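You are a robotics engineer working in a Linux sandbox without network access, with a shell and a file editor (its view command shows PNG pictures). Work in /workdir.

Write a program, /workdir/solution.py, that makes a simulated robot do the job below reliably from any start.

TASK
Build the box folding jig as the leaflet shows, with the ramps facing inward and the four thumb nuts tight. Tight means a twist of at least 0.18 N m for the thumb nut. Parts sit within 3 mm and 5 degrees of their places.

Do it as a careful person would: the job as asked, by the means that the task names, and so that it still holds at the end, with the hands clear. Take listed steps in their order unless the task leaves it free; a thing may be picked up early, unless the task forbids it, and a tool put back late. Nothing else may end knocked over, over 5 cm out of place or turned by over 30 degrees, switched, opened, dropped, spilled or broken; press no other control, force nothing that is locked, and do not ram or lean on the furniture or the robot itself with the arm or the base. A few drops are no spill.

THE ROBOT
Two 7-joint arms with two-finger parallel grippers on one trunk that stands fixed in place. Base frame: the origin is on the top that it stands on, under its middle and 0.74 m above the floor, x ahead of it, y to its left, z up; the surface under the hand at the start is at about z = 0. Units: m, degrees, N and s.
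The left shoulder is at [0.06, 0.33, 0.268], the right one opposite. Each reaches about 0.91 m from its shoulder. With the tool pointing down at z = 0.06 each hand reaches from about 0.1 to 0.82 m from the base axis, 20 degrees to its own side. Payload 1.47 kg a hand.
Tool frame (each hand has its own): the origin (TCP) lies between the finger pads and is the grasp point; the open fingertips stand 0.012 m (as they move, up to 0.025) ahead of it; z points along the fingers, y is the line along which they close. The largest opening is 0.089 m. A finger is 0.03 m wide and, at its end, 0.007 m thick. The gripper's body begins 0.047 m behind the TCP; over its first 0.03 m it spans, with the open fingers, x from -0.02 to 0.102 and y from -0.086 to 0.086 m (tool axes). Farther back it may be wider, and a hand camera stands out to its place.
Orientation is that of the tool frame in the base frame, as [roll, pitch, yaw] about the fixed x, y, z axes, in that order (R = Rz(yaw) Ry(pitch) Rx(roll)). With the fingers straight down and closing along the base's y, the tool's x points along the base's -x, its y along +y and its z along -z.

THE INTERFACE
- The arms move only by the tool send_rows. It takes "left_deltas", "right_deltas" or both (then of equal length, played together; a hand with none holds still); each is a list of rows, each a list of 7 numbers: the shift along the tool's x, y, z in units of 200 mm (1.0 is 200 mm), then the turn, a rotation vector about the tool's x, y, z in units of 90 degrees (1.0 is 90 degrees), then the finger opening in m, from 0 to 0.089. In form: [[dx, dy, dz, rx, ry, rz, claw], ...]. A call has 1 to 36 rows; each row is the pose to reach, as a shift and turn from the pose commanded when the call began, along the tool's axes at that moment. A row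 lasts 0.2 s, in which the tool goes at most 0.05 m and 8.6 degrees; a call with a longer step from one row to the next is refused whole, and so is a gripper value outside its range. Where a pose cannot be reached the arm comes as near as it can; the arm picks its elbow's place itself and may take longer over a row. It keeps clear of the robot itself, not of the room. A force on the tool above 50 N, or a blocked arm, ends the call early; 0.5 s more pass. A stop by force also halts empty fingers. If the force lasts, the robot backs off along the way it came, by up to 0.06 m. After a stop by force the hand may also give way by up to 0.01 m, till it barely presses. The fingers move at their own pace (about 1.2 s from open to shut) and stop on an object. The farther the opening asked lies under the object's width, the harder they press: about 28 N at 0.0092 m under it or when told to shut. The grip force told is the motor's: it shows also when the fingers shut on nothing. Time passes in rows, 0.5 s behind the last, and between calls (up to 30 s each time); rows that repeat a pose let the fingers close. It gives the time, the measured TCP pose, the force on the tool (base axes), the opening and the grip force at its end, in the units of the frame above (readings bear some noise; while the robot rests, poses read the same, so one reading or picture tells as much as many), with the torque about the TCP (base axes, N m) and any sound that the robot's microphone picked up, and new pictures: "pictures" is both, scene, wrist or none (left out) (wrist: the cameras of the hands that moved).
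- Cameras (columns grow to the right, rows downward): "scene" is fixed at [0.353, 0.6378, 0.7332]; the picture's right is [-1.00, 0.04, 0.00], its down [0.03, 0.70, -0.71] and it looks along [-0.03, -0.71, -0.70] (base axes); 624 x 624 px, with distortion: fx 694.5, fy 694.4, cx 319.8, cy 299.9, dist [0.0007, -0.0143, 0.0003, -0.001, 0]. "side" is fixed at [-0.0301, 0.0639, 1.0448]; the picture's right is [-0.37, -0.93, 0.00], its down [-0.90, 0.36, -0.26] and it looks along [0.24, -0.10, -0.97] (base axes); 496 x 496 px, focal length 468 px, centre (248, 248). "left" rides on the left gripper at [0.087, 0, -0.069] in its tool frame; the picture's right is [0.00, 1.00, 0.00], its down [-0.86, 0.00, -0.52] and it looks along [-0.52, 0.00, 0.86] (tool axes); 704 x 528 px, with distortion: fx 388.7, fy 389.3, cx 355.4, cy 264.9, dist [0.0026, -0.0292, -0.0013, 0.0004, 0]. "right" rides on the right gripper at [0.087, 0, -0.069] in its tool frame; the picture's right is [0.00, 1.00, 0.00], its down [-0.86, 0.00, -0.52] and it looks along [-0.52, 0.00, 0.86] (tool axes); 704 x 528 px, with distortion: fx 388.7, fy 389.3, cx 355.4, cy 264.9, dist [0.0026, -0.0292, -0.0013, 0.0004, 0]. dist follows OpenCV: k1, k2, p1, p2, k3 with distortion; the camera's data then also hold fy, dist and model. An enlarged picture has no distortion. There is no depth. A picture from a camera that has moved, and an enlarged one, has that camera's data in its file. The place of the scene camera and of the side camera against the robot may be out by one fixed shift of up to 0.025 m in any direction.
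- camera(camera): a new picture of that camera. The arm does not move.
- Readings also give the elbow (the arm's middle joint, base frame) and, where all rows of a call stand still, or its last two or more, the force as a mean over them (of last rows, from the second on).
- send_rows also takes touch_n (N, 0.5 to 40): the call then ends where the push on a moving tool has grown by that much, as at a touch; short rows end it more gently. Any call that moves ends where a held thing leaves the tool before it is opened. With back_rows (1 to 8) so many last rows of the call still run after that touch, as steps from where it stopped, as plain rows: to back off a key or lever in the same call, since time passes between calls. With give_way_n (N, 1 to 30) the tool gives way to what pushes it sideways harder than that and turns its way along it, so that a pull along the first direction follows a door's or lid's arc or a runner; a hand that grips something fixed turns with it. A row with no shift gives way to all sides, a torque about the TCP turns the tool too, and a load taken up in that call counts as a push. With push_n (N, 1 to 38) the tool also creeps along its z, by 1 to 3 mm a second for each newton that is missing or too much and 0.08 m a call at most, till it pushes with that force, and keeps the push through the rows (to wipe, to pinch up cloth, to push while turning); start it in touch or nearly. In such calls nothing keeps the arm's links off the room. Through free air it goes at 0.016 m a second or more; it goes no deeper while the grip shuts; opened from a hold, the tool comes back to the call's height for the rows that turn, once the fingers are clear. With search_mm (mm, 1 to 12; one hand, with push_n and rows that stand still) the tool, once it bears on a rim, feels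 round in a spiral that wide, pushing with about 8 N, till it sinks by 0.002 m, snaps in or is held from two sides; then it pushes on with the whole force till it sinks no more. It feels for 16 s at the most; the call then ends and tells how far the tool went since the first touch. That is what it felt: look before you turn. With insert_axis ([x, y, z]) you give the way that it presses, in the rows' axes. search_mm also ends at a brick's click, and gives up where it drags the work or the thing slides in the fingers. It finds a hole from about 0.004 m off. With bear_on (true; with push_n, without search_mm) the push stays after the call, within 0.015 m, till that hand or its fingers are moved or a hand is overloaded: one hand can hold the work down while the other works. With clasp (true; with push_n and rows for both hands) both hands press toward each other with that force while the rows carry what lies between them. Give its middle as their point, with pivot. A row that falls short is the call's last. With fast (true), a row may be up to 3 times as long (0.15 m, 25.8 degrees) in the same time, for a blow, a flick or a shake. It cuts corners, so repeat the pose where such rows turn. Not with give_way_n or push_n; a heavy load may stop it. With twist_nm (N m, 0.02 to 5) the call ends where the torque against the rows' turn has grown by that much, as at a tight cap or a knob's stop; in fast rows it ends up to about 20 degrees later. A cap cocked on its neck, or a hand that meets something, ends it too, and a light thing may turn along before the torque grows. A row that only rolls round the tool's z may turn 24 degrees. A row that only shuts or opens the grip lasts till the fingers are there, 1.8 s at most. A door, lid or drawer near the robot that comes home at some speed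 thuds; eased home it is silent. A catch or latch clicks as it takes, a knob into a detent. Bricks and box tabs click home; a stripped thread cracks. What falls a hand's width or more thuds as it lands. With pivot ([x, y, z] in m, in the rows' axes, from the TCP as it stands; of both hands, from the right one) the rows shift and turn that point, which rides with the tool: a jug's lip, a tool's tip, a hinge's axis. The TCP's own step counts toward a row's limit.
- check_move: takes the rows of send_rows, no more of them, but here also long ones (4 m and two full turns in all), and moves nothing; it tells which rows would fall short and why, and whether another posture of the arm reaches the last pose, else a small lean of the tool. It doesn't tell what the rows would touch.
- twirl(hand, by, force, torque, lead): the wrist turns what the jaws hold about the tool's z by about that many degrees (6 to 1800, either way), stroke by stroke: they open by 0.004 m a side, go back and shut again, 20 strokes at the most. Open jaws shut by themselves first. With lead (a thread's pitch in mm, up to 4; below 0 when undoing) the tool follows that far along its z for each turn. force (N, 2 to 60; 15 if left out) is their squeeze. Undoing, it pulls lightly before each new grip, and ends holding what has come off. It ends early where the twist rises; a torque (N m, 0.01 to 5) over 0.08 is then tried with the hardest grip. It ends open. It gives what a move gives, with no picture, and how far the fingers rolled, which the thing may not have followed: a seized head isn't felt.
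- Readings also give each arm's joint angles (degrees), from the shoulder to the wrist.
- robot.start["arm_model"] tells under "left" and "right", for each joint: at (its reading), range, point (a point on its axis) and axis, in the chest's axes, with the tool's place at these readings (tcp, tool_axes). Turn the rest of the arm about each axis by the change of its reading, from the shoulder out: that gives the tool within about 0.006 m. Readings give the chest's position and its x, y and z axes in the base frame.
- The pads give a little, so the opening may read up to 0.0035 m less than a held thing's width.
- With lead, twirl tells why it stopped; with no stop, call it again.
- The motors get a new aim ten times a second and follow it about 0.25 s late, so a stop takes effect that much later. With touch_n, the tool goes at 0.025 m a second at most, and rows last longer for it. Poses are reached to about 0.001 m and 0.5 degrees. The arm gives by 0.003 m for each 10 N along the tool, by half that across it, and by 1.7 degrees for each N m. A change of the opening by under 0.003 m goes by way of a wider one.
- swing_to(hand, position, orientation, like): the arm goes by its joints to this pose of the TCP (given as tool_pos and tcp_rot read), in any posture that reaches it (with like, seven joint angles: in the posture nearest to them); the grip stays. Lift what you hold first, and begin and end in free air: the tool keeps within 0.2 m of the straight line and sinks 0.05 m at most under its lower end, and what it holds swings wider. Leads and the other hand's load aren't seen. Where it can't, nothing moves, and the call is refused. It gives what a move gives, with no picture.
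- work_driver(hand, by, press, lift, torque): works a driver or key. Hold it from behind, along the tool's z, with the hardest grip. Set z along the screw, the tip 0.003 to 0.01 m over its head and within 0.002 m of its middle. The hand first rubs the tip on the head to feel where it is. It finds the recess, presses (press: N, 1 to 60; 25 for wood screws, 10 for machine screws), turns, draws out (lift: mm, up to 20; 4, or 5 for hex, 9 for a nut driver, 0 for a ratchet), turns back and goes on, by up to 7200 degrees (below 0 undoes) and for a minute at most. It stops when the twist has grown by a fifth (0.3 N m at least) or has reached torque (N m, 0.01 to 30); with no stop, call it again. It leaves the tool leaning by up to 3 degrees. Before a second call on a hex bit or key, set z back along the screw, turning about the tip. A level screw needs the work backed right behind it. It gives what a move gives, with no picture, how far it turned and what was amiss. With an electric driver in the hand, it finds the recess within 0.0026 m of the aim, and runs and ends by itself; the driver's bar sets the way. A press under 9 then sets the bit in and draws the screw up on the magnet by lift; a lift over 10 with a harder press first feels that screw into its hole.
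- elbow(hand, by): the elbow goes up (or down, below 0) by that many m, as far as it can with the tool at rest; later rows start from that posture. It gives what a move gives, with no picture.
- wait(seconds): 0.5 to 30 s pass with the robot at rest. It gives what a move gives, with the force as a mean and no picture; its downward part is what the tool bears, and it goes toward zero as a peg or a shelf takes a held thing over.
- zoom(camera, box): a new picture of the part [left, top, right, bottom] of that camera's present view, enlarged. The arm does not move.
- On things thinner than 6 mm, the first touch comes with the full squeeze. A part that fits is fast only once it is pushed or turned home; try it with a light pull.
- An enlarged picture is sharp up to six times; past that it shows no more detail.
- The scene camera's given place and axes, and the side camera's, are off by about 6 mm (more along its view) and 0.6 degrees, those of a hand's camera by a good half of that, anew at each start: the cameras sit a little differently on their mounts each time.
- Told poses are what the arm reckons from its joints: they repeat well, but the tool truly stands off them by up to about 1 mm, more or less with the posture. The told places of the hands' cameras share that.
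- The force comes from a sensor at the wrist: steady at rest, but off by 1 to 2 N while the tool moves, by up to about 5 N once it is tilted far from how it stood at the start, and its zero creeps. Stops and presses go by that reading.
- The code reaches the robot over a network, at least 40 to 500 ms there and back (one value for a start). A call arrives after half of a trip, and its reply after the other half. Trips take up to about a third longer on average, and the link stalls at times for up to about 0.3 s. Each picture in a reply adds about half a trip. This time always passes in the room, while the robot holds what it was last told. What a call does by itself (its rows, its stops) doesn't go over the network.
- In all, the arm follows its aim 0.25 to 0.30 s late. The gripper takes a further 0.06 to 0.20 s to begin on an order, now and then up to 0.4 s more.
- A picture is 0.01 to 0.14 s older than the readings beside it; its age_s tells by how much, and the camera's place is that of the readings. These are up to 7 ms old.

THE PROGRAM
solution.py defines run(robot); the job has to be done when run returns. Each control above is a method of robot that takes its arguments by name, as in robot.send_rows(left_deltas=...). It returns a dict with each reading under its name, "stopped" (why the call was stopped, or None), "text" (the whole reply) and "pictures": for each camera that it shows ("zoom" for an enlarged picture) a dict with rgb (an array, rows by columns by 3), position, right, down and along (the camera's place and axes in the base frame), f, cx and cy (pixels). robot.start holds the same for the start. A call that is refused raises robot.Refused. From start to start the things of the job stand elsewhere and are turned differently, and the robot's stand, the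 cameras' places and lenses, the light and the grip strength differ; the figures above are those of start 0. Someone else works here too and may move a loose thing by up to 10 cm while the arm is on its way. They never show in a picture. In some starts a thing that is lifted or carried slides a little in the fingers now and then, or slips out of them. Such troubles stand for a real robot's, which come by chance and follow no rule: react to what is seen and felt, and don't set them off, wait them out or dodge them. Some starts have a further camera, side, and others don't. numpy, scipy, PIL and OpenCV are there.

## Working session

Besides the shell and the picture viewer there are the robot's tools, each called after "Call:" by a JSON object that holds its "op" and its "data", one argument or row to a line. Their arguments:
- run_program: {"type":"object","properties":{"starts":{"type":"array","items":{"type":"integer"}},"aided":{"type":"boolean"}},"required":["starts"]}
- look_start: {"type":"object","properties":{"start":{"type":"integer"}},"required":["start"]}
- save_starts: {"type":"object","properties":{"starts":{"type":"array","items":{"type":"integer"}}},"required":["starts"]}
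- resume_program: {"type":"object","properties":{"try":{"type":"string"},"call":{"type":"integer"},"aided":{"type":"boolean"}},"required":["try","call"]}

Start 0 reads:
time: 0.0
left_tool_pos: [0.4626, -0.027, 0.3467]
left_tcp_rot: [180.0, -0.1, -180.0]
left_ft_force: [0.0, 0.0, 0.0]
left_ft_torque: [0.0, 0.0, 0.0]
left_width: 0.0889
left_gripper_force: 0.0
left_joint angles: [31.6, 12.7, 11.7, 81.9, -2.5, 85.7, -136.7]
left_elbow: [0.152, 0.261, 0.5419]
right_tool_pos: [0.3846, -0.4169, 0.3264]
right_tcp_rot: [-180.0, -0.1, 179.9]
right_ft_force: [0.0, 0.0, 0.0]
right_ft_torque: [0.0, 0.0, 0.0]
right_width: 0.0889
right_gripper_force: 0.1
right_joint angles: [-56.1, -33.7, 30.5, 126.4, 16.4, 83.8, 148.3]
right_elbow: [0.0128, -0.2111, 0.5369]
chest position: [0.0001, 0.0003, 0.2681]
chest axes: [[1.0, 0.0004, 0.0], [-0.0004, 1.0, 0.0], [0.0, 0.0, 1.0]]
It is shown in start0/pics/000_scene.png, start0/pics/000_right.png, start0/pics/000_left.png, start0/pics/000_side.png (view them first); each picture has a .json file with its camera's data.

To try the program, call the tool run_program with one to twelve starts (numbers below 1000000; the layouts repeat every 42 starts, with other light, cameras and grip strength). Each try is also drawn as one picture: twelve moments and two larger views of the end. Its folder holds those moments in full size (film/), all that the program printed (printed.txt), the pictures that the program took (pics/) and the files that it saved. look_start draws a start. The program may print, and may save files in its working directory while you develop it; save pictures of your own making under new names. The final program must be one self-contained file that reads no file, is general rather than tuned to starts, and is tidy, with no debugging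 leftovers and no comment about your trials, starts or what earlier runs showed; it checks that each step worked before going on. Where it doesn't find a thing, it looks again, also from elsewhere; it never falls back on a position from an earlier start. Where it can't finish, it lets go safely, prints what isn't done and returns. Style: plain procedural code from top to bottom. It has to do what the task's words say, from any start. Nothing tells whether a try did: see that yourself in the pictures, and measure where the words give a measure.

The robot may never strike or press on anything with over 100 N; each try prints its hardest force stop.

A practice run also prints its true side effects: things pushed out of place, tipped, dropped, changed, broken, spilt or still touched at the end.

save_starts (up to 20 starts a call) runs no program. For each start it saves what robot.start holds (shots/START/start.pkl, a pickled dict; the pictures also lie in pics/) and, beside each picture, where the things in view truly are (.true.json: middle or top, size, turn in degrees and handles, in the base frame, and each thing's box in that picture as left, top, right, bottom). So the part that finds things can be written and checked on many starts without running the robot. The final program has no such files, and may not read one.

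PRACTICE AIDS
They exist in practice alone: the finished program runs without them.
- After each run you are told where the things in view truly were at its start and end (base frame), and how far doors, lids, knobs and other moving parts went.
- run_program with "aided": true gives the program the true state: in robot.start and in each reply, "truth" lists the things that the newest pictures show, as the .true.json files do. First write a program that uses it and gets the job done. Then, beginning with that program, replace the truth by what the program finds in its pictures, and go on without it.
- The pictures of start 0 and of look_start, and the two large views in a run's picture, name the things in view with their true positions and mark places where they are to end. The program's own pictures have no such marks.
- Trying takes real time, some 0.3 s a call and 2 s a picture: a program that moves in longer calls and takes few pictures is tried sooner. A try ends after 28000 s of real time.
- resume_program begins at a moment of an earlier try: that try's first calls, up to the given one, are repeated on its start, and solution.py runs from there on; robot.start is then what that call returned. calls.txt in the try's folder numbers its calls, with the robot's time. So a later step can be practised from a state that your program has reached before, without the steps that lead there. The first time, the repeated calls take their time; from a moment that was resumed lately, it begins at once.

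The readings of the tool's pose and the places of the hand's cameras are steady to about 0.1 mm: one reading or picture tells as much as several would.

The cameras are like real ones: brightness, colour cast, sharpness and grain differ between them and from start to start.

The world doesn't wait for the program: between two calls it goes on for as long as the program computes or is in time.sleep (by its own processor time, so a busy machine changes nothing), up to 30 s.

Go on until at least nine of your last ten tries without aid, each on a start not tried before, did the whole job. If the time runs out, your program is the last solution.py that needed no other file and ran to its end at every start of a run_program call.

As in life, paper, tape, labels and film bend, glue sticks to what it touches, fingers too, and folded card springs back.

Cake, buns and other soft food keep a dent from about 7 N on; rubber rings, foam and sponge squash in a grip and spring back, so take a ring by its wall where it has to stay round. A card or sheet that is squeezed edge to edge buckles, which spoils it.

```bash
cd /workdir; ls -laR . | head -50; cat start0/pics/*.json; nproc; python3 -c "import cv2,scipy,numpy;print(cv2.__version__,scipy.__version__,numpy.__version__)"
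```

```text
.:
total 16
drwxr-xr-x  4 agent agent 4096 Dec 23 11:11 .
drwxr-xr-x 22 root  root  4096 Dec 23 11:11 ..
drwxr-xr-x  2 agent agent 4096 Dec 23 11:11 pics
drwxr-xr-x  3 agent agent 4096 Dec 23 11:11 start0

./pics:
total 8
drwxr-xr-x 2 agent agent 4096 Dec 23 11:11 .
drwxr-xr-x 4 agent agent 4096 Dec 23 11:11 ..

./start0:
total 12
drwxr-xr-x 3 agent agent 4096 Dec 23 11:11 .
drwxr-xr-x 4 agent agent 4096 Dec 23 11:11 ..
drwxr-xr-x 2 agent agent 4096 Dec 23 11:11 pics

./start0/pics:
total 1956
drwxr-xr-x 2 agent agent   4096 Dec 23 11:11 .
drwxr-xr-x 3 agent agent   4096 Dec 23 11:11 ..
-rw-r--r-- 1 agent agent    277 Jan  1  1970 000_left.json
-rw-r--r-- 1 agent agent 539495 Jan  1  1970 000_left.png
-rw-r--r-- 1 agent agent    277 Jan  1  1970 000_right.json
-rw-r--r-- 1 agent agent 448482 Jan  1  1970 000_right.png
-rw-r--r-- 1 agent agent    274 Jan  1  1970 000_scene.json
-rw-r--r-- 1 agent agent 562116 Jan  1  1970 000_scene.png
-rw-r--r-- 1 agent agent    199 Jan  1  1970 000_side.json
-rw-r--r-- 1 agent agent 419279 Jan  1  1970 000_side.png
{"position": [0.3764, -0.0261, 0.4158], "right": [-0.0006, 1.0, -0.0008], "down": [0.8574, 0.0009, 0.5148], "along": [0.5148, -0.0003, -0.8574], "f": 388.7, "cx": 355.4, "cy": 264.9, "fy": 389.3, "dist": [0.0026, -0.0292, -0.0013, 0.0004, 0], "model": "radial", "age_s": 0.043}{"position": [0.2988, -0.4163, 0.3956], "right": [0.0027, 1.0, -0.0002], "down": [0.8574, -0.0022, 0.5147], "along": [0.5147, -0.0016, -0.8574], "f": 388.7, "cx": 355.4, "cy": 264.9, "fy": 389.3, "dist": [0.0026, -0.0292, -0.0013, 0.0004, 0], "model": "radial", "age_s": 0.043}{"position": [0.353, 0.6378, 0.7332], "right": [-0.9993, 0.0365, 0.0], "down": [0.0256, 0.6991, -0.7146], "along": [-0.0261, -0.7141, -0.6996], "f": 694.5, "cx": 319.8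, "cy": 299.9, "fy": 694.4, "dist": [0.0007, -0.0143, 0.0003, -0.001, 0], "model": "radial", "age_s": 0.06}{"position": [-0.0301, 0.0639, 1.0448], "right": [-0.3705, -0.9288, 0.0], "down": [-0.8976, 0.3581, -0.257], "along": [0.2387, -0.0952, -0.9664], "f": 467.5, "cx": 248.0, "cy": 248.0, "age_s": 0.074}2
4.12.0 1.16.1 2.3.5
```

View /workdir/start0/pics/000_scene.png

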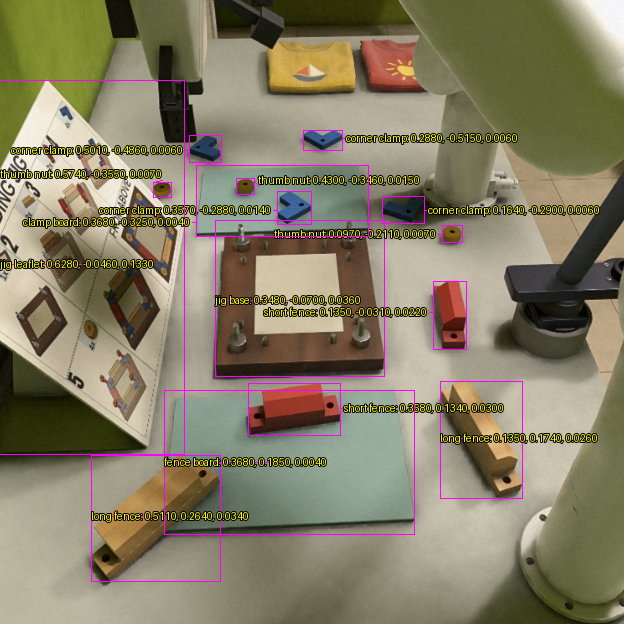

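View /workdir/start0/pics/000_right.png

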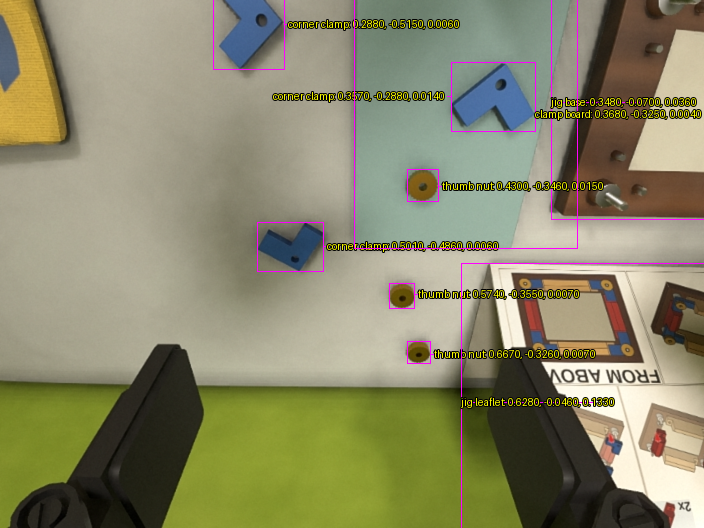

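View /workdir/start0/pics/000_left.png

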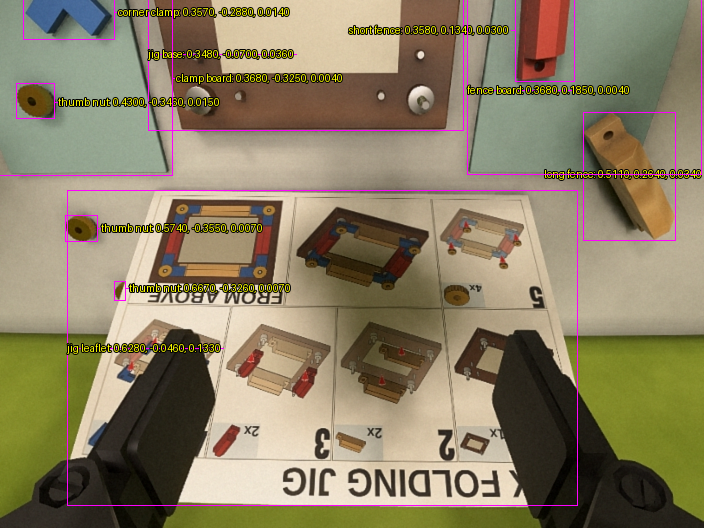

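View /workdir/start0/pics/000_side.png

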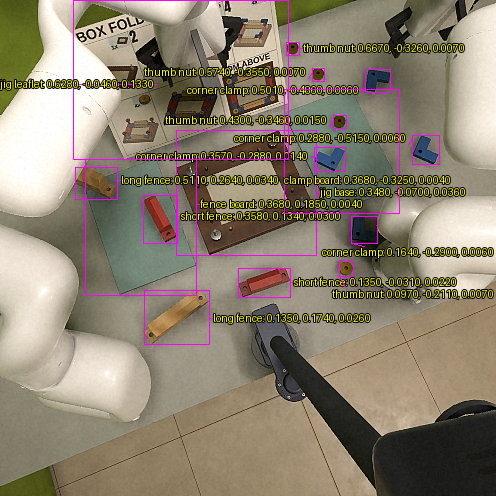

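Call:
{"op": "save_starts", "data": {
  "starts": [0,1,2,3,4,5,6,7,8,9,10,11,12,13,14,15,16,17,18,19]
}}

```text
shots/0: start.pkl, pics/000_scene.true.json, pics/000_right.true.json, pics/000_left.true.json, pics/000_side.true.json
shots/1: start.pkl, pics/000_scene.true.json, pics/000_right.true.json, pics/000_left.true.json, pics/000_side.true.json
shots/2: start.pkl, pics/000_scene.true.json, pics/000_right.true.json, pics/000_left.true.json, pics/000_side.true.json
shots/3: start.pkl, pics/000_scene.true.json, pics/000_right.true.json, pics/000_left.true.json, pics/000_side.true.json
shots/4: start.pkl, pics/000_scene.true.json, pics/000_right.true.json, pics/000_left.true.json, pics/000_side.true.json
shots/5: start.pkl, pics/000_scene.true.json, pics/000_right.true.json, pics/000_left.true.json, pics/000_side.true.json
shots/6: start.pkl, pics/000_scene.true.json, pics/000_right.true.json, pics/000_left.true.json, pics/000_side.true.json
shots/7: start.pkl, pics/000_scene.true.json, pics/000_right.true.json, pics/000_left.true.json, pics/000_side.true.json
shots/8: start.pkl, pics/000_scene.true.json, pics/000_right.true.json, pics/000_left.true.json, pics/000_side.true.json
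shots/9: start.pkl, pics/000_scene.true.json, pics/000_right.true.json, pics/000_left.true.json, pics/000_side.true.json
shots/10: start.pkl, pics/000_scene.true.json, pics/000_right.true.json, pics/000_left.true.json, pics/000_side.true.json
shots/11: start.pkl, pics/000_scene.true.json, pics/000_right.true.json, pics/000_left.true.json, pics/000_side.true.json
shots/12: start.pkl, pics/000_scene.true.json, pics/000_right.true.json, pics/000_left.true.json, pics/000_side.true.json
shots/13: start.pkl, pics/000_scene.true.json, pics/000_right.true.json, pics/000_left.true.json, pics/000_side.true.json
shots/14: start.pkl, pics/000_scene.true.json, pics/000_right.true.json, pics/000_left.true.json, pics/000_side.true.json
shots/15: start.pkl, pics/000_scene.true.json, pics/000_right.true.json, pics/000_left.true.json, pics/000_side.true.json
shots/16: start.pkl, pics/000_scene.true.json, pics/000_right.true.json, pics/000_left.true.json, pics/000_side.true.json
shots/17: start.pkl, pics/000_scene.true.json, pics/000_right.true.json, pics/000_left.true.json, pics/000_side.true.json
shots/18: start.pkl, pics/000_scene.true.json, pics/000_right.true.json, pics/000_left.true.json, pics/000_side.true.json
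shots/19: start.pkl, pics/000_scene.true.json, pics/000_right.true.json, pics/000_left.true.json, pics/000_side.true.json
```

Call:
{"op": "look_start", "data": {
  "start": 1
}}

```text
time: 0.0
left_tool_pos: [0.3497, 0.1763, 0.3528]
left_tcp_rot: [179.9, 0.0, 180.0]
left_ft_force: [0.0, 0.0, 0.0]
left_ft_torque: [0.0, 0.0, 0.0]
left_width: 0.0889
left_gripper_force: 0.1
left_joint angles: [61.4, -32.5, -23.9, 123.1, -12.6, 87.2, -138.5]
left_elbow: [0.023, 0.4431, 0.541]
right_tool_pos: [0.4418, -0.139, 0.2486]
right_tcp_rot: [180.0, 0.0, 179.9]
right_ft_force: [0.0, 0.0, 0.0]
right_ft_torque: [0.0, 0.0, 0.0]
right_width: 0.0889
right_gripper_force: 0.1
right_joint angles: [52.3, -9.7, -24.3, 123.0, -4.4, 65.9, -149.7]
right_elbow: [0.076, -0.3449, 0.565]
chest position: [0.0001, -0.0001, 0.268]
chest axes: [[1.0, 0.0, 0.0], [0.0, 1.0, 0.0], [0.0, 0.0, 1.0]]
pictures: runs/002_start1/pics/000_scene.png, runs/002_start1/pics/000_right.png, runs/002_start1/pics/000_left.png, runs/002_start1/pics/000_side.png
```

```bash
cd /workdir; ls shots/0 shots/0/pics; cat shots/0/pics/000_scene.true.json; python3 -c "
import pickle
d=pickle.load(open('shots/0/start.pkl','rb'))
for k,v in d.items():
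    if k=='pictures':
        for c,p in v.items(): print(c,{a:(b if a!='rgb' else b.shape) for a,b in p.items()})
    else: print(k,v)
"; free -g; pip list 2>/dev/null
```

```text
shots/0:
pics
start.pkl

shots/0/pics:
000_left.json
000_left.png
000_left.true.json
000_right.json
000_right.png
000_right.true.json
000_scene.json
000_scene.png
000_scene.true.json
000_side.json
000_side.png
000_side.true.json
{"time_s": 0.0, "things": [{"name": "jig base", "centre": [0.348, -0.07, 0.036], "size": [0.26, 0.22, 0.072], "yaw": -90.0, "tilt": 0, "foot_top_z": [0.0, 0.072], "box": [215, 220, 384, 376]}, {"name": "long fence", "centre": [0.511, 0.264, 0.034], "size": [0.15, 0.03, 0.052], "yaw": -137.0, "tilt": 7, "foot_top_z": [0.0, 0.068], "box": [91, 455, 220, 581]}, {"name": "short fence", "centre": [0.135, -0.031, 0.022], "size": [0.11, 0.03, 0.044], "yaw": 88.0, "tilt": 0, "foot_top_z": [0.0, 0.044], "box": [433, 281, 466, 349]}, {"name": "long fence", "centre": [0.135, 0.174, 0.026], "size": [0.15, 0.03, 0.052], "yaw": -74.0, "tilt": 0, "foot_top_z": [0.0, 0.052], "box": [440, 381, 522, 498]}, {"name": "short fence", "centre": [0.358, 0.134, 0.03], "size": [0.11, 0.03, 0.044], "yaw": -173.0, "tilt": 0, "foot_top_z": [0.008, 0.052], "box": [248, 383, 340, 435]}, {"name": "corner clamp", "centre": [0.501, -0.486, 0.006], "size": [0.054, 0.054, 0.012], "yaw": -32.0, "tilt": 0, "foot_top_z": [0.0, 0.012], "box": [189, 135, 221, 162]}, {"name": "corner clamp", "centre": [0.357, -0.288, 0.014], "size": [0.054, 0.054, 0.012], "yaw": 130.0, "tilt": 0, "foot_top_z": [0.008, 0.02], "box": [277, 191, 311, 224]}, {"name": "corner clamp", "centre": [0.164, -0.29, 0.006], "size": [0.054, 0.054, 0.012], "yaw": 60.0, "tilt": 0, "foot_top_z": [0.0, 0.012], "box": [382, 196, 424, 223]}, {"name":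 "corner clamp", "centre": [0.288, -0.515, 0.006], "size": [0.054, 0.054, 0.012], "yaw": 42.0, "tilt": 0, "foot_top_z": [0.0, 0.012], "box": [303, 130, 342, 150]}, {"name": "thumb nut", "centre": [0.43, -0.346, 0.015], "size": [0.03, 0.03, 0.014], "yaw": -4.0, "tilt": 0, "foot_top_z": [0.008, 0.022], "box": [236, 178, 254, 194]}, {"name": "thumb nut", "centre": [0.667, -0.326, 0.007], "size": [0.03, 0.03, 0.014], "yaw": -111.0, "tilt": 0, "foot_top_z": [0.0, 0.014]}, {"name": "thumb nut", "centre": [0.097, -0.211, 0.007], "size": [0.03, 0.03, 0.014], "yaw": 123.0, "tilt": 0, "foot_top_z": [0.0, 0.014], "box": [442, 225, 462, 242]}, {"name": "thumb nut", "centre": [0.574, -0.355, 0.007], "size": [0.03, 0.03, 0.014], "yaw": 44.0, "tilt": 0, "foot_top_z": [0.0, 0.014], "box": [153, 182, 171, 197]}, {"name": "jig leaflet", "centre": [0.628, -0.046, 0.133], "size": [0.42, 0.193, 0.265], "yaw": -91.0, "tilt": 0, "foot_top_z": [0.0, 0.265], "box": [-9, 80, 184, 454]}, {"name": "clamp board", "centre": [0.368, -0.325, 0.004], "size": [0.18, 0.28, 0.008], "yaw": -90.0, "tilt": 0, "foot_top_z": [0.0, 0.008], "box": [196, 165, 368, 236]}, {"name": "fence board", "centre": [0.368, 0.185, 0.004], "size": [0.18, 0.28, 0.008], "yaw": -90.0, "tilt": 0, "foot_top_z": [0.0, 0.008], "box": [164, 390, 414, 534]}]}stopped None
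text time: 0.0
left_tool_pos: [0.4626, -0.027, 0.3467]
left_tcp_rot: [180.0, -0.1, -180.0]
left_ft_force: [0.0, 0.0, 0.0]
left_ft_torque: [0.0, 0.0, 0.0]
left_width: 0.0889
left_gripper_force: 0.0
left_joint angles: [31.6, 12.7, 11.7, 81.9, -2.5, 85.7, -136.7]
left_elbow: [0.152, 0.261, 0.5419]
right_tool_pos: [0.3846, -0.4169, 0.3264]
right_tcp_rot: [-180.0, -0.1, 179.9]
right_ft_force: [0.0, 0.0, 0.0]
right_ft_torque: [0.0, 0.0, 0.0]
right_width: 0.0889
right_gripper_force: 0.1
right_joint angles: [-56.1, -33.7, 30.5, 126.4, 16.4, 83.8, 148.3]
right_elbow: [0.0128, -0.2111, 0.5369]
chest position: [0.0001, 0.0003, 0.2681]
chest axes: [[1.0, 0.0004, 0.0], [-0.0004, 1.0, 0.0], [0.0, 0.0, 1.0]]
time 0.0
left_tool_pos [0.4626, -0.027, 0.3467]
left_tcp_rot [180.0, -0.1, -180.0]
left_ft_force [0.0, 0.0, 0.0]
left_ft_torque [0.0, 0.0, 0.0]
left_width 0.0889
left_gripper_force 0.0
left_joint angles [31.6, 12.7, 11.7, 81.9, -2.5, 85.7, -136.7]
left_elbow [0.152, 0.261, 0.5419]
right_tool_pos [0.3846, -0.4169, 0.3264]
right_tcp_rot [-180.0, -0.1, 179.9]
right_ft_force [0.0, 0.0, 0.0]
right_ft_torque [0.0, 0.0, 0.0]
right_width 0.0889
right_gripper_force 0.1
right_joint angles [-56.1, -33.7, 30.5, 126.4, 16.4, 83.8, 148.3]
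right_elbow [0.0128, -0.2111, 0.5369]
chest position [0.0001, 0.0003, 0.2681]
chest axes [[1.0, 0.0004, 0.0], [-0.0004, 1.0, 0.0], [0.0, 0.0, 1.0]]
scene {'position': array([0.353 , 0.6378, 0.7332]), 'right': array([-0.9993,  0.0365,  0.    ]), 'down': array([ 0.0256,  0.6991, -0.7146]), 'along': array([-0.0261, -0.7141, -0.6996]), 'f': 694.5, 'cx': 319.8, 'cy': 299.9, 'fy': 694.4, 'dist': array([ 0.0007, -0.0143,  0.0003, -0.001 ,  0.    ]), 'model': 'radial', 'age_s': 0.06, 'rgb': (624, 624, 3)}
right {'position': array([ 0.2988, -0.4163,  0.3956]), 'right': array([ 2.7e-03,  1.0e+00, -2.0e-04]), 'down': array([ 0.8574, -0.0022,  0.5147]), 'along': array([ 0.5147, -0.0016, -0.8574]), 'f': 388.7, 'cx': 355.4, 'cy': 264.9, 'fy': 389.3, 'dist': array([ 0.0026, -0.0292, -0.0013,  0.0004,  0.    ]), 'model': 'radial', 'age_s': 0.043, 'rgb': (528, 704, 3)}
left {'position': array([ 0.3764, -0.0261,  0.4158]), 'right': array([-6.e-04,  1.e+00, -8.e-04]), 'down': array([0.8574, 0.0009, 0.5148]), 'along': array([ 5.148e-01, -3.000e-04, -8.574e-01]), 'f': 388.7, 'cx': 355.4, 'cy': 264.9, 'fy': 389.3, 'dist': array([ 0.0026, -0.0292, -0.0013,  0.0004,  0.    ]), 'model': 'radial', 'age_s': 0.043, 'rgb': (528, 704, 3)}
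side {'position': array([-0.0301,  0.0639,  1.0448]), 'right': array([-0.3705, -0.9288,  0.    ]), 'down': array([-0.8976,  0.3581, -0.257 ]), 'along': array([ 0.2387, -0.0952, -0.9664]), 'f': 467.5, 'cx': 248.0, 'cy': 248.0, 'age_s': 0.074, 'rgb': (496, 496, 3)}
arm_model {'left': {'at': [31.63, 12.74, 11.71, 81.88, -2.5, 85.65, -136.73], 'range': [[-175.0, 175.0], [-116.0, 118.0], [-175.0, 175.0], [-3.0, 181.0], [-175.0, 175.0], [-95.0, 178.0], [-175.0, 175.0]], 'point': [[0.06, 0.33, 0.0], [0.06, 0.33, 0.0], [0.115, 0.2961, 0.2858], [0.1521, 0.2608, 0.2745], [0.4075, 0.0252, 0.3256], [0.4075, 0.0252, 0.3256], [0.4628, -0.0269, 0.2286]], 'axis': [[0.0, 0.0, -1.0], [0.5244, 0.8515, 0.0], [-0.1878, 0.1156, -0.9754], [0.682, 0.73, -0.0447], [-0.7262, 0.6832, 0.0761], [0.6851, 0.7284, -0.0013], [0.0011, 0.0008, 1.0]], 'slides': [False, False, False, False, False, False, False], 'tcp': [0.4626, -0.027, 0.0788], 'tool_axes': [[-1.0, -0.0005, 0.0011], [-0.0005, 1.0, -0.0008], [-0.0011, -0.0008, -1.0]]}, 'right': {'at': [-56.13, -33.68, 30.5, 126.42, 16.4, 83.77, 148.28], 'range': [[-175.0, 175.0], [-116.0, 118.0], [-175.0, 175.0], [-3.0, 181.0], [-175.0, 175.0], [-95.0, 178.0], [-175.0, 175.0]], 'point': [[0.06, -0.33, 0.0], [0.06, -0.33, 0.0], [-0.0306, -0.1951, 0.2439], [0.0126, -0.2115, 0.2689], [0.3202, -0.3769, 0.3053], [0.3202, -0.3769, 0.3053], [0.3846, -0.4171, 0.2082]], 'axis': [[0.0, 0.0, 1.0], [0.8303, 0.5573, 0.0], [-0.309, 0.4604, 0.8322], [0.4801, 0.8309, -0.2814], [0.8441, -0.5249, -0.1095], [0.528, 0.8493, -0.0008], [-0.0013, -0.0002, -1.0]], 'slides': [False, False, False, False, False, False, False], 'tcp': [0.3844, -0.4171, 0.0584], 'tool_axes': [[-1.0, 0.0026, 0.0013], [0.0026, 1.0, -0.0002], [-0.0013, -0.0002, -1.0]]}}
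               total        used        free      shared  buff/cache   available
Mem:               3           0           3           0           0           3
Swap:              0           0           0
```

View /workdir/runs/002_start1/pics/000_scene.png

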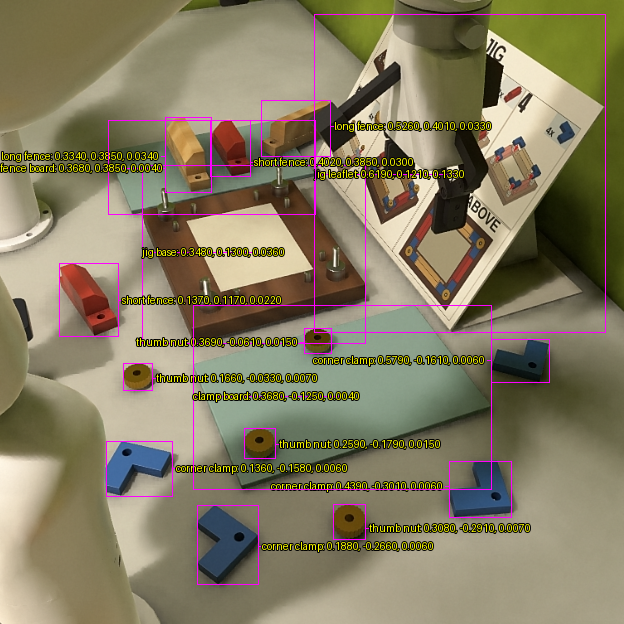

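Call:
{"op": "save_starts", "data": {
  "starts": [20,21,22,23,24,25,26,27,28,29,30,31,32,33,34,35,36,37,38,39]
}}

```text
shots/20: start.pkl, pics/000_scene.true.json, pics/000_right.true.json, pics/000_left.true.json, pics/000_side.true.json
shots/21: start.pkl, pics/000_scene.true.json, pics/000_right.true.json, pics/000_left.true.json, pics/000_side.true.json
shots/22: start.pkl, pics/000_scene.true.json, pics/000_right.true.json, pics/000_left.true.json, pics/000_side.true.json
shots/23: start.pkl, pics/000_scene.true.json, pics/000_right.true.json, pics/000_left.true.json, pics/000_side.true.json
shots/24: start.pkl, pics/000_scene.true.json, pics/000_right.true.json, pics/000_left.true.json, pics/000_side.true.json
shots/25: start.pkl, pics/000_scene.true.json, pics/000_right.true.json, pics/000_left.true.json, pics/000_side.true.json
shots/26: start.pkl, pics/000_scene.true.json, pics/000_right.true.json, pics/000_left.true.json, pics/000_side.true.json
shots/27: start.pkl, pics/000_scene.true.json, pics/000_right.true.json, pics/000_left.true.json, pics/000_side.true.json
shots/28: start.pkl, pics/000_scene.true.json, pics/000_right.true.json, pics/000_left.true.json, pics/000_side.true.json
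shots/29: start.pkl, pics/000_scene.true.json, pics/000_right.true.json, pics/000_left.true.json, pics/000_side.true.json
shots/30: start.pkl, pics/000_scene.true.json, pics/000_right.true.json, pics/000_left.true.json, pics/000_side.true.json
shots/31: start.pkl, pics/000_scene.true.json, pics/000_right.true.json, pics/000_left.true.json, pics/000_side.true.json
shots/32: start.pkl, pics/000_scene.true.json, pics/000_right.true.json, pics/000_left.true.json, pics/000_side.true.json
shots/33: start.pkl, pics/000_scene.true.json, pics/000_right.true.json, pics/000_left.true.json, pics/000_side.true.json
shots/34: start.pkl, pics/000_scene.true.json, pics/000_right.true.json, pics/000_left.true.json, pics/000_side.true.json
shots/35: start.pkl, pics/000_scene.true.json, pics/000_right.true.json, pics/000_left.true.json, pics/000_side.true.json
shots/36: start.pkl, pics/000_scene.true.json, pics/000_right.true.json, pics/000_left.true.json, pics/000_side.true.json
shots/37: start.pkl, pics/000_scene.true.json, pics/000_right.true.json, pics/000_left.true.json, pics/000_side.true.json
shots/38: start.pkl, pics/000_scene.true.json, pics/000_right.true.json, pics/000_left.true.json, pics/000_side.true.json
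shots/39: start.pkl, pics/000_scene.true.json, pics/000_right.true.json, pics/000_left.true.json, pics/000_side.true.json
```

```bash
cd /workdir; cat > tab.py <<'E'
import json,glob,pickle,numpy as np
for s in range(40):
    T={}
    for f in sorted(glob.glob(f'shots/{s}/pics/*.true.json')):
        for t in json.load(open(f))['things']:
            T[(t['name'],tuple(t['centre']))]=t
    d=pickle.load(open(f'shots/{s}/start.pkl','rb'))
    print('==',s,d['left_tool_pos'],d['right_tool_pos'],d['pictures']['scene']['position'],d['pictures'].get('side',{}).get('position'),d['chest position'])
    by={}
    for (n,c),t in sorted(T.items()):
        by.setdefault(n,[]).append(t)
    for n,l in by.items():
        print('  ',n,l[0]['size'],' '.join('(%d,%d,%d|%d%s)'%(*[1000*x for x in t['centre']],t['yaw'],' T%d'%t['tilt'] if t['tilt'] else '') for t in l))
E
python3 tab.py > tab.txt; head -82 tab.txt; grep "jig base" tab.txt; grep == tab.txt
```

```text
== 0 [0.4626, -0.027, 0.3467] [0.3846, -0.4169, 0.3264] [0.353  0.6378 0.7332] [-0.0301  0.0639  1.0448] [0.0001, 0.0003, 0.2681]
   clamp board [0.18, 0.28, 0.008] (368,-325,4|-90)
   corner clamp [0.054, 0.054, 0.012] (164,-290,6|60) (288,-515,6|42) (357,-288,14|130) (501,-486,6|-32)
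   fence board [0.18, 0.28, 0.008] (368,185,4|-90)
   jig base [0.26, 0.22, 0.072] (348,-70,36|-90)
   jig leaflet [0.42, 0.193, 0.265] (628,-46,133|-91)
   long fence [0.15, 0.03, 0.052] (135,174,26|-74) (511,264,34|-137 T7)
   short fence [0.11, 0.03, 0.044] (135,-31,22|88) (358,134,30|-173)
   thumb nut [0.03, 0.03, 0.014] (97,-211,7|123) (430,-346,15|-4) (574,-355,7|44) (667,-326,7|-111)
== 1 [0.3497, 0.1763, 0.3528] [0.4418, -0.139, 0.2486] [ 0.1109 -0.6841  0.6565] [-0.0306 -0.0828  1.0163] [0.0001, -0.0001, 0.268]
   clamp board [0.18, 0.28, 0.008] (368,-125,4|-90)
   corner clamp [0.054, 0.054, 0.012] (136,-158,6|53) (188,-266,6|-60) (439,-301,6|-107) (579,-161,6|-133)
   fence board [0.18, 0.28, 0.008] (368,385,4|-90)
   jig base [0.26, 0.22, 0.072] (348,130,36|-90)
   jig leaflet [0.42, 0.193, 0.265] (619,121,133|-89)
   long fence [0.15, 0.03, 0.052] (334,385,34|-90) (526,401,33|-153 T5)
   short fence [0.11, 0.03, 0.044] (137,117,22|102) (402,385,30|-90)
   thumb nut [0.03, 0.03, 0.014] (166,-33,7|7) (259,-179,15|78) (308,-291,7|4) (369,-61,15|128)
== 2 [0.4599, -0.0509, 0.2278] [0.396, -0.4308, 0.3576] [ 0.4161 -1.0672  0.6302] [-0.224  -0.9774  1.0396] [-0.0, 0.0, 0.268]
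   clamp board [0.18, 0.28, 0.008] (368,-525,4|-90)
   corner clamp [0.054, 0.054, 0.012] (127,-541,6|-57) (161,-180,6|134) (403,-463,14|-56) (451,-567,14|141)
   fence board [0.18, 0.28, 0.008] (368,-15,4|-90)
   jig base [0.26, 0.22, 0.072] (348,-270,36|-90)
   jig leaflet [0.42, 0.193, 0.265] (615,-257,133|-91)
   long fence [0.15, 0.03, 0.052] (370,56,34|-85) (470,-15,34|-90)
   short fence [0.11, 0.03, 0.044] (143,-23,22|112) (269,45,30|96)
   thumb nut [0.03, 0.03, 0.014] (265,-685,7|-29) (344,-716,7|72) (557,-521,7|140) (622,-551,7|-158)
== 3 [0.3888, 0.0524, 0.3139] [0.4064, -0.2221, 0.2818] [0.0913 0.6892 0.6631] [0.2757 0.0773 1.0604] [0.0, 0.0001, 0.2681]
   clamp board [0.18, 0.28, 0.008] (368,-225,4|-90)
   corner clamp [0.054, 0.054, 0.012] (311,-194,14|71) (389,-373,6|157) (443,-224,14|-15) (674,-245,6|140)
   fence board [0.18, 0.28, 0.008] (366,265,4|-90)
   jig base [0.26, 0.22, 0.072] (330,7,36|-6)
   jig leaflet [0.42, 0.193, 0.265] (634,39,133|-90)
   long fence [0.15, 0.03, 0.052] (332,265,34|-90) (595,357,26|-126)
   short fence [0.11, 0.03, 0.044] (237,279,30|-19) (400,264,30|-90)
   thumb nut [0.03, 0.03, 0.014] (238,-233,15|165) (256,-371,7|41) (311,-389,7|179) (585,-251,7|70)
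== 4 [0.4616, -0.0318, 0.2782] [0.069, -0.7302, 0.3585] [ 0.3876 -0.9828  0.7989] [ 0.0252 -0.2129  1.1346] [0.0002, 0.0001, 0.2681]
   corner clamp [0.054, 0.054, 0.012] (134,-447,6|27) (252,-416,14|-128) (422,-387,14|150) (434,-566,6|89)
   fence board [0.18, 0.28, 0.008] (368,85,4|-90)
   jig base [0.26, 0.22, 0.072] (255,-170,36|98)
   jig leaflet [0.42, 0.193, 0.265] (617,-181,133|-91)
   long fence [0.15, 0.03, 0.052] (216,187,26|-160) (495,182,33|-112 T6)
   jig base [0.26, 0.22, 0.072] (348,-70,36|-90)
   jig base [0.26, 0.22, 0.072] (348,130,36|-90)
   jig base [0.26, 0.22, 0.072] (348,-270,36|-90)
   jig base [0.26, 0.22, 0.072] (330,7,36|-6)
   jig base [0.26, 0.22, 0.072] (255,-170,36|98)
== 0 [0.4626, -0.027, 0.3467] [0.3846, -0.4169, 0.3264] [0.353  0.6378 0.7332] [-0.0301  0.0639  1.0448] [0.0001, 0.0003, 0.2681]
== 1 [0.3497, 0.1763, 0.3528] [0.4418, -0.139, 0.2486] [ 0.1109 -0.6841  0.6565] [-0.0306 -0.0828  1.0163] [0.0001, -0.0001, 0.268]
== 2 [0.4599, -0.0509, 0.2278] [0.396, -0.4308, 0.3576] [ 0.4161 -1.0672  0.6302] [-0.224  -0.9774  1.0396] [-0.0, 0.0, 0.268]
== 3 [0.3888, 0.0524, 0.3139] [0.4064, -0.2221, 0.2818] [0.0913 0.6892 0.6631] [0.2757 0.0773 1.0604] [0.0, 0.0001, 0.2681]
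== 4 [0.4616, -0.0318, 0.2782] [0.069, -0.7302, 0.3585] [ 0.3876 -0.9828  0.7989] [ 0.0252 -0.2129  1.1346] [0.0002, 0.0001, 0.2681]Traceback (most recent call last):
  File "/workdir/tab.py", line 13, in <module>
    print('  ',n,l[0]['size'],' '.join('(%d,%d,%d|%d%s)'%(*[1000*x for x in t['centre']],t['yaw'],' T%d'%t['tilt'] if t['tilt'] else '') for t in l))
                 ~~~~^^^^^^^^
KeyError: 'size'
```

```bash
cd /workdir; python3 -c "
from PIL import Image
W=Image.new('RGB',(4*480,3*480))
for i in range(12):
    W.paste(Image.open(f'shots/{i+2}/pics/000_scene.png').resize((480,480)),(i%4*480,i//4*480))
W.save('pics/m.png')
"
```

```text
(no output)
```

View /workdir/pics/m.png

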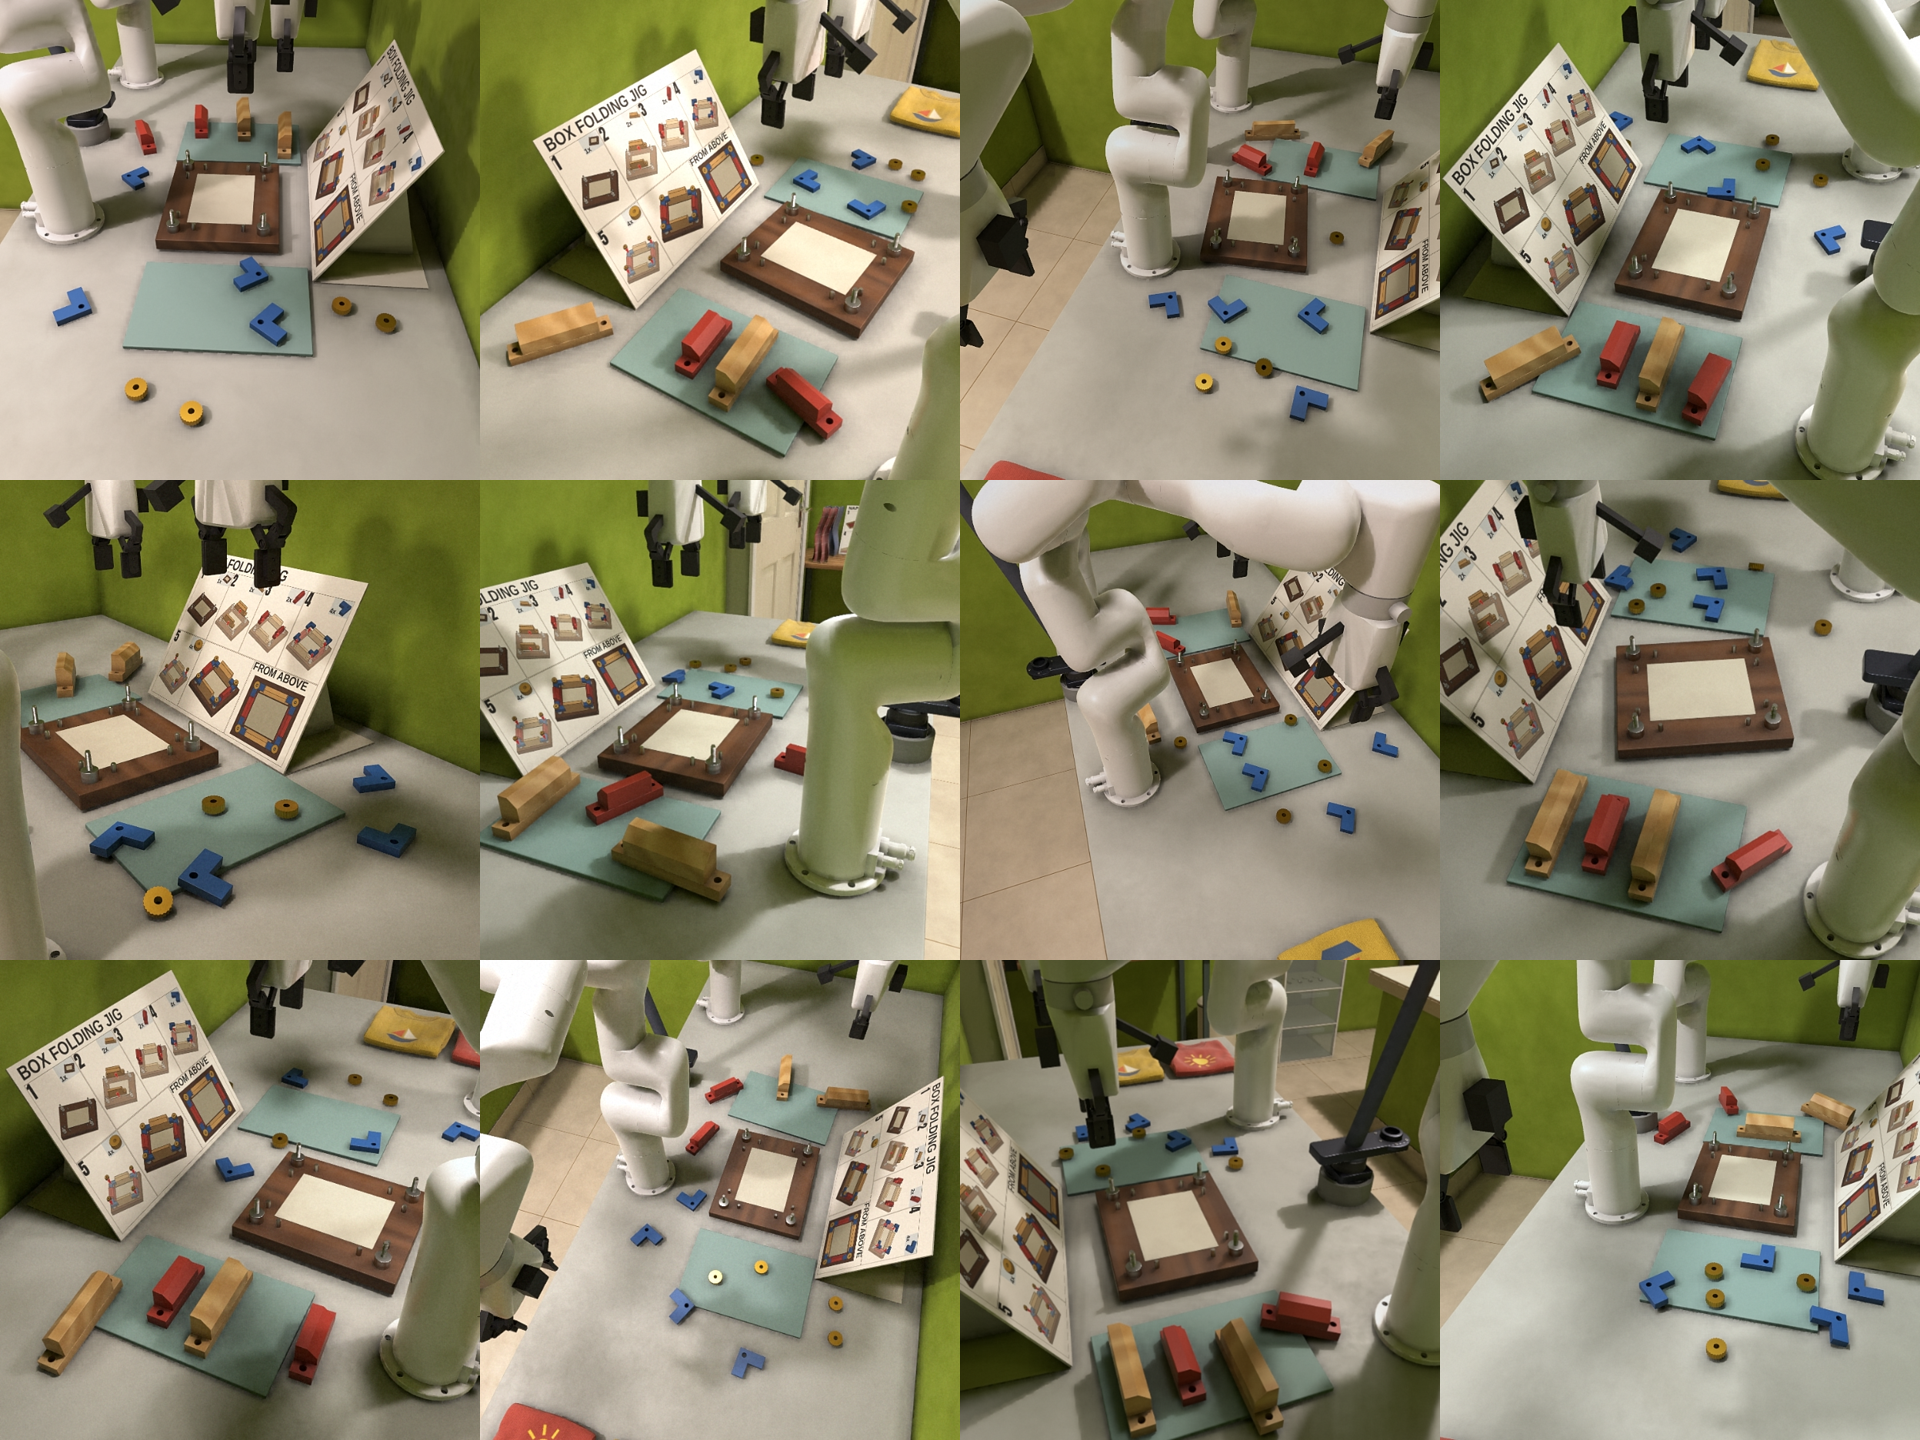

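```bash
cd /workdir; cat > tab.py <<'E'
import json,glob,pickle,numpy as np
odd=[]
for s in range(42):
    T={}
    for f in sorted(glob.glob(f'shots/{s}/pics/*.true.json')):
        for t in json.load(open(f))['things']:
            if 'size' not in t: odd.append((s,t)); continue
            T[(t['name'],tuple(t['centre']))]=t
    d=pickle.load(open(f'shots/{s}/start.pkl','rb'))
    print('==',s,d['left_tool_pos'],d['right_tool_pos'],d['pictures']['scene']['position'],d['pictures'].get('side',{}).get('position'),d['left_joint angles'],d['right_joint angles'])
    by={}
    for (n,c),t in sorted(T.items()):
        by.setdefault(n,[]).append(t)
    for n,l in by.items():
        print('  ',n,' '.join('(%d,%d,%d|%d%s)'%(*[1000*x for x in t['centre']],t['yaw'],' T%d'%t['tilt'] if t['tilt'] else '') for t in l))
print(odd[:5],len(odd))
E
echo
```

```text
(no output)
```

Call:
{"op": "save_starts", "data": {
  "starts": [40,41,42,43,84,85]
}}

```text
shots/40: start.pkl, pics/000_scene.true.json, pics/000_right.true.json, pics/000_left.true.json, pics/000_side.true.json
shots/41: start.pkl, pics/000_scene.true.json, pics/000_right.true.json, pics/000_left.true.json, pics/000_side.true.json
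shots/42: start.pkl, pics/000_scene.true.json, pics/000_right.true.json, pics/000_left.true.json, pics/000_side.true.json
shots/43: start.pkl, pics/000_scene.true.json, pics/000_right.true.json, pics/000_left.true.json, pics/000_side.true.json
shots/84: start.pkl, pics/000_scene.true.json, pics/000_right.true.json, pics/000_left.true.json, pics/000_side.true.json
shots/85: start.pkl, pics/000_scene.true.json, pics/000_right.true.json, pics/000_left.true.json, pics/000_side.true.json
```

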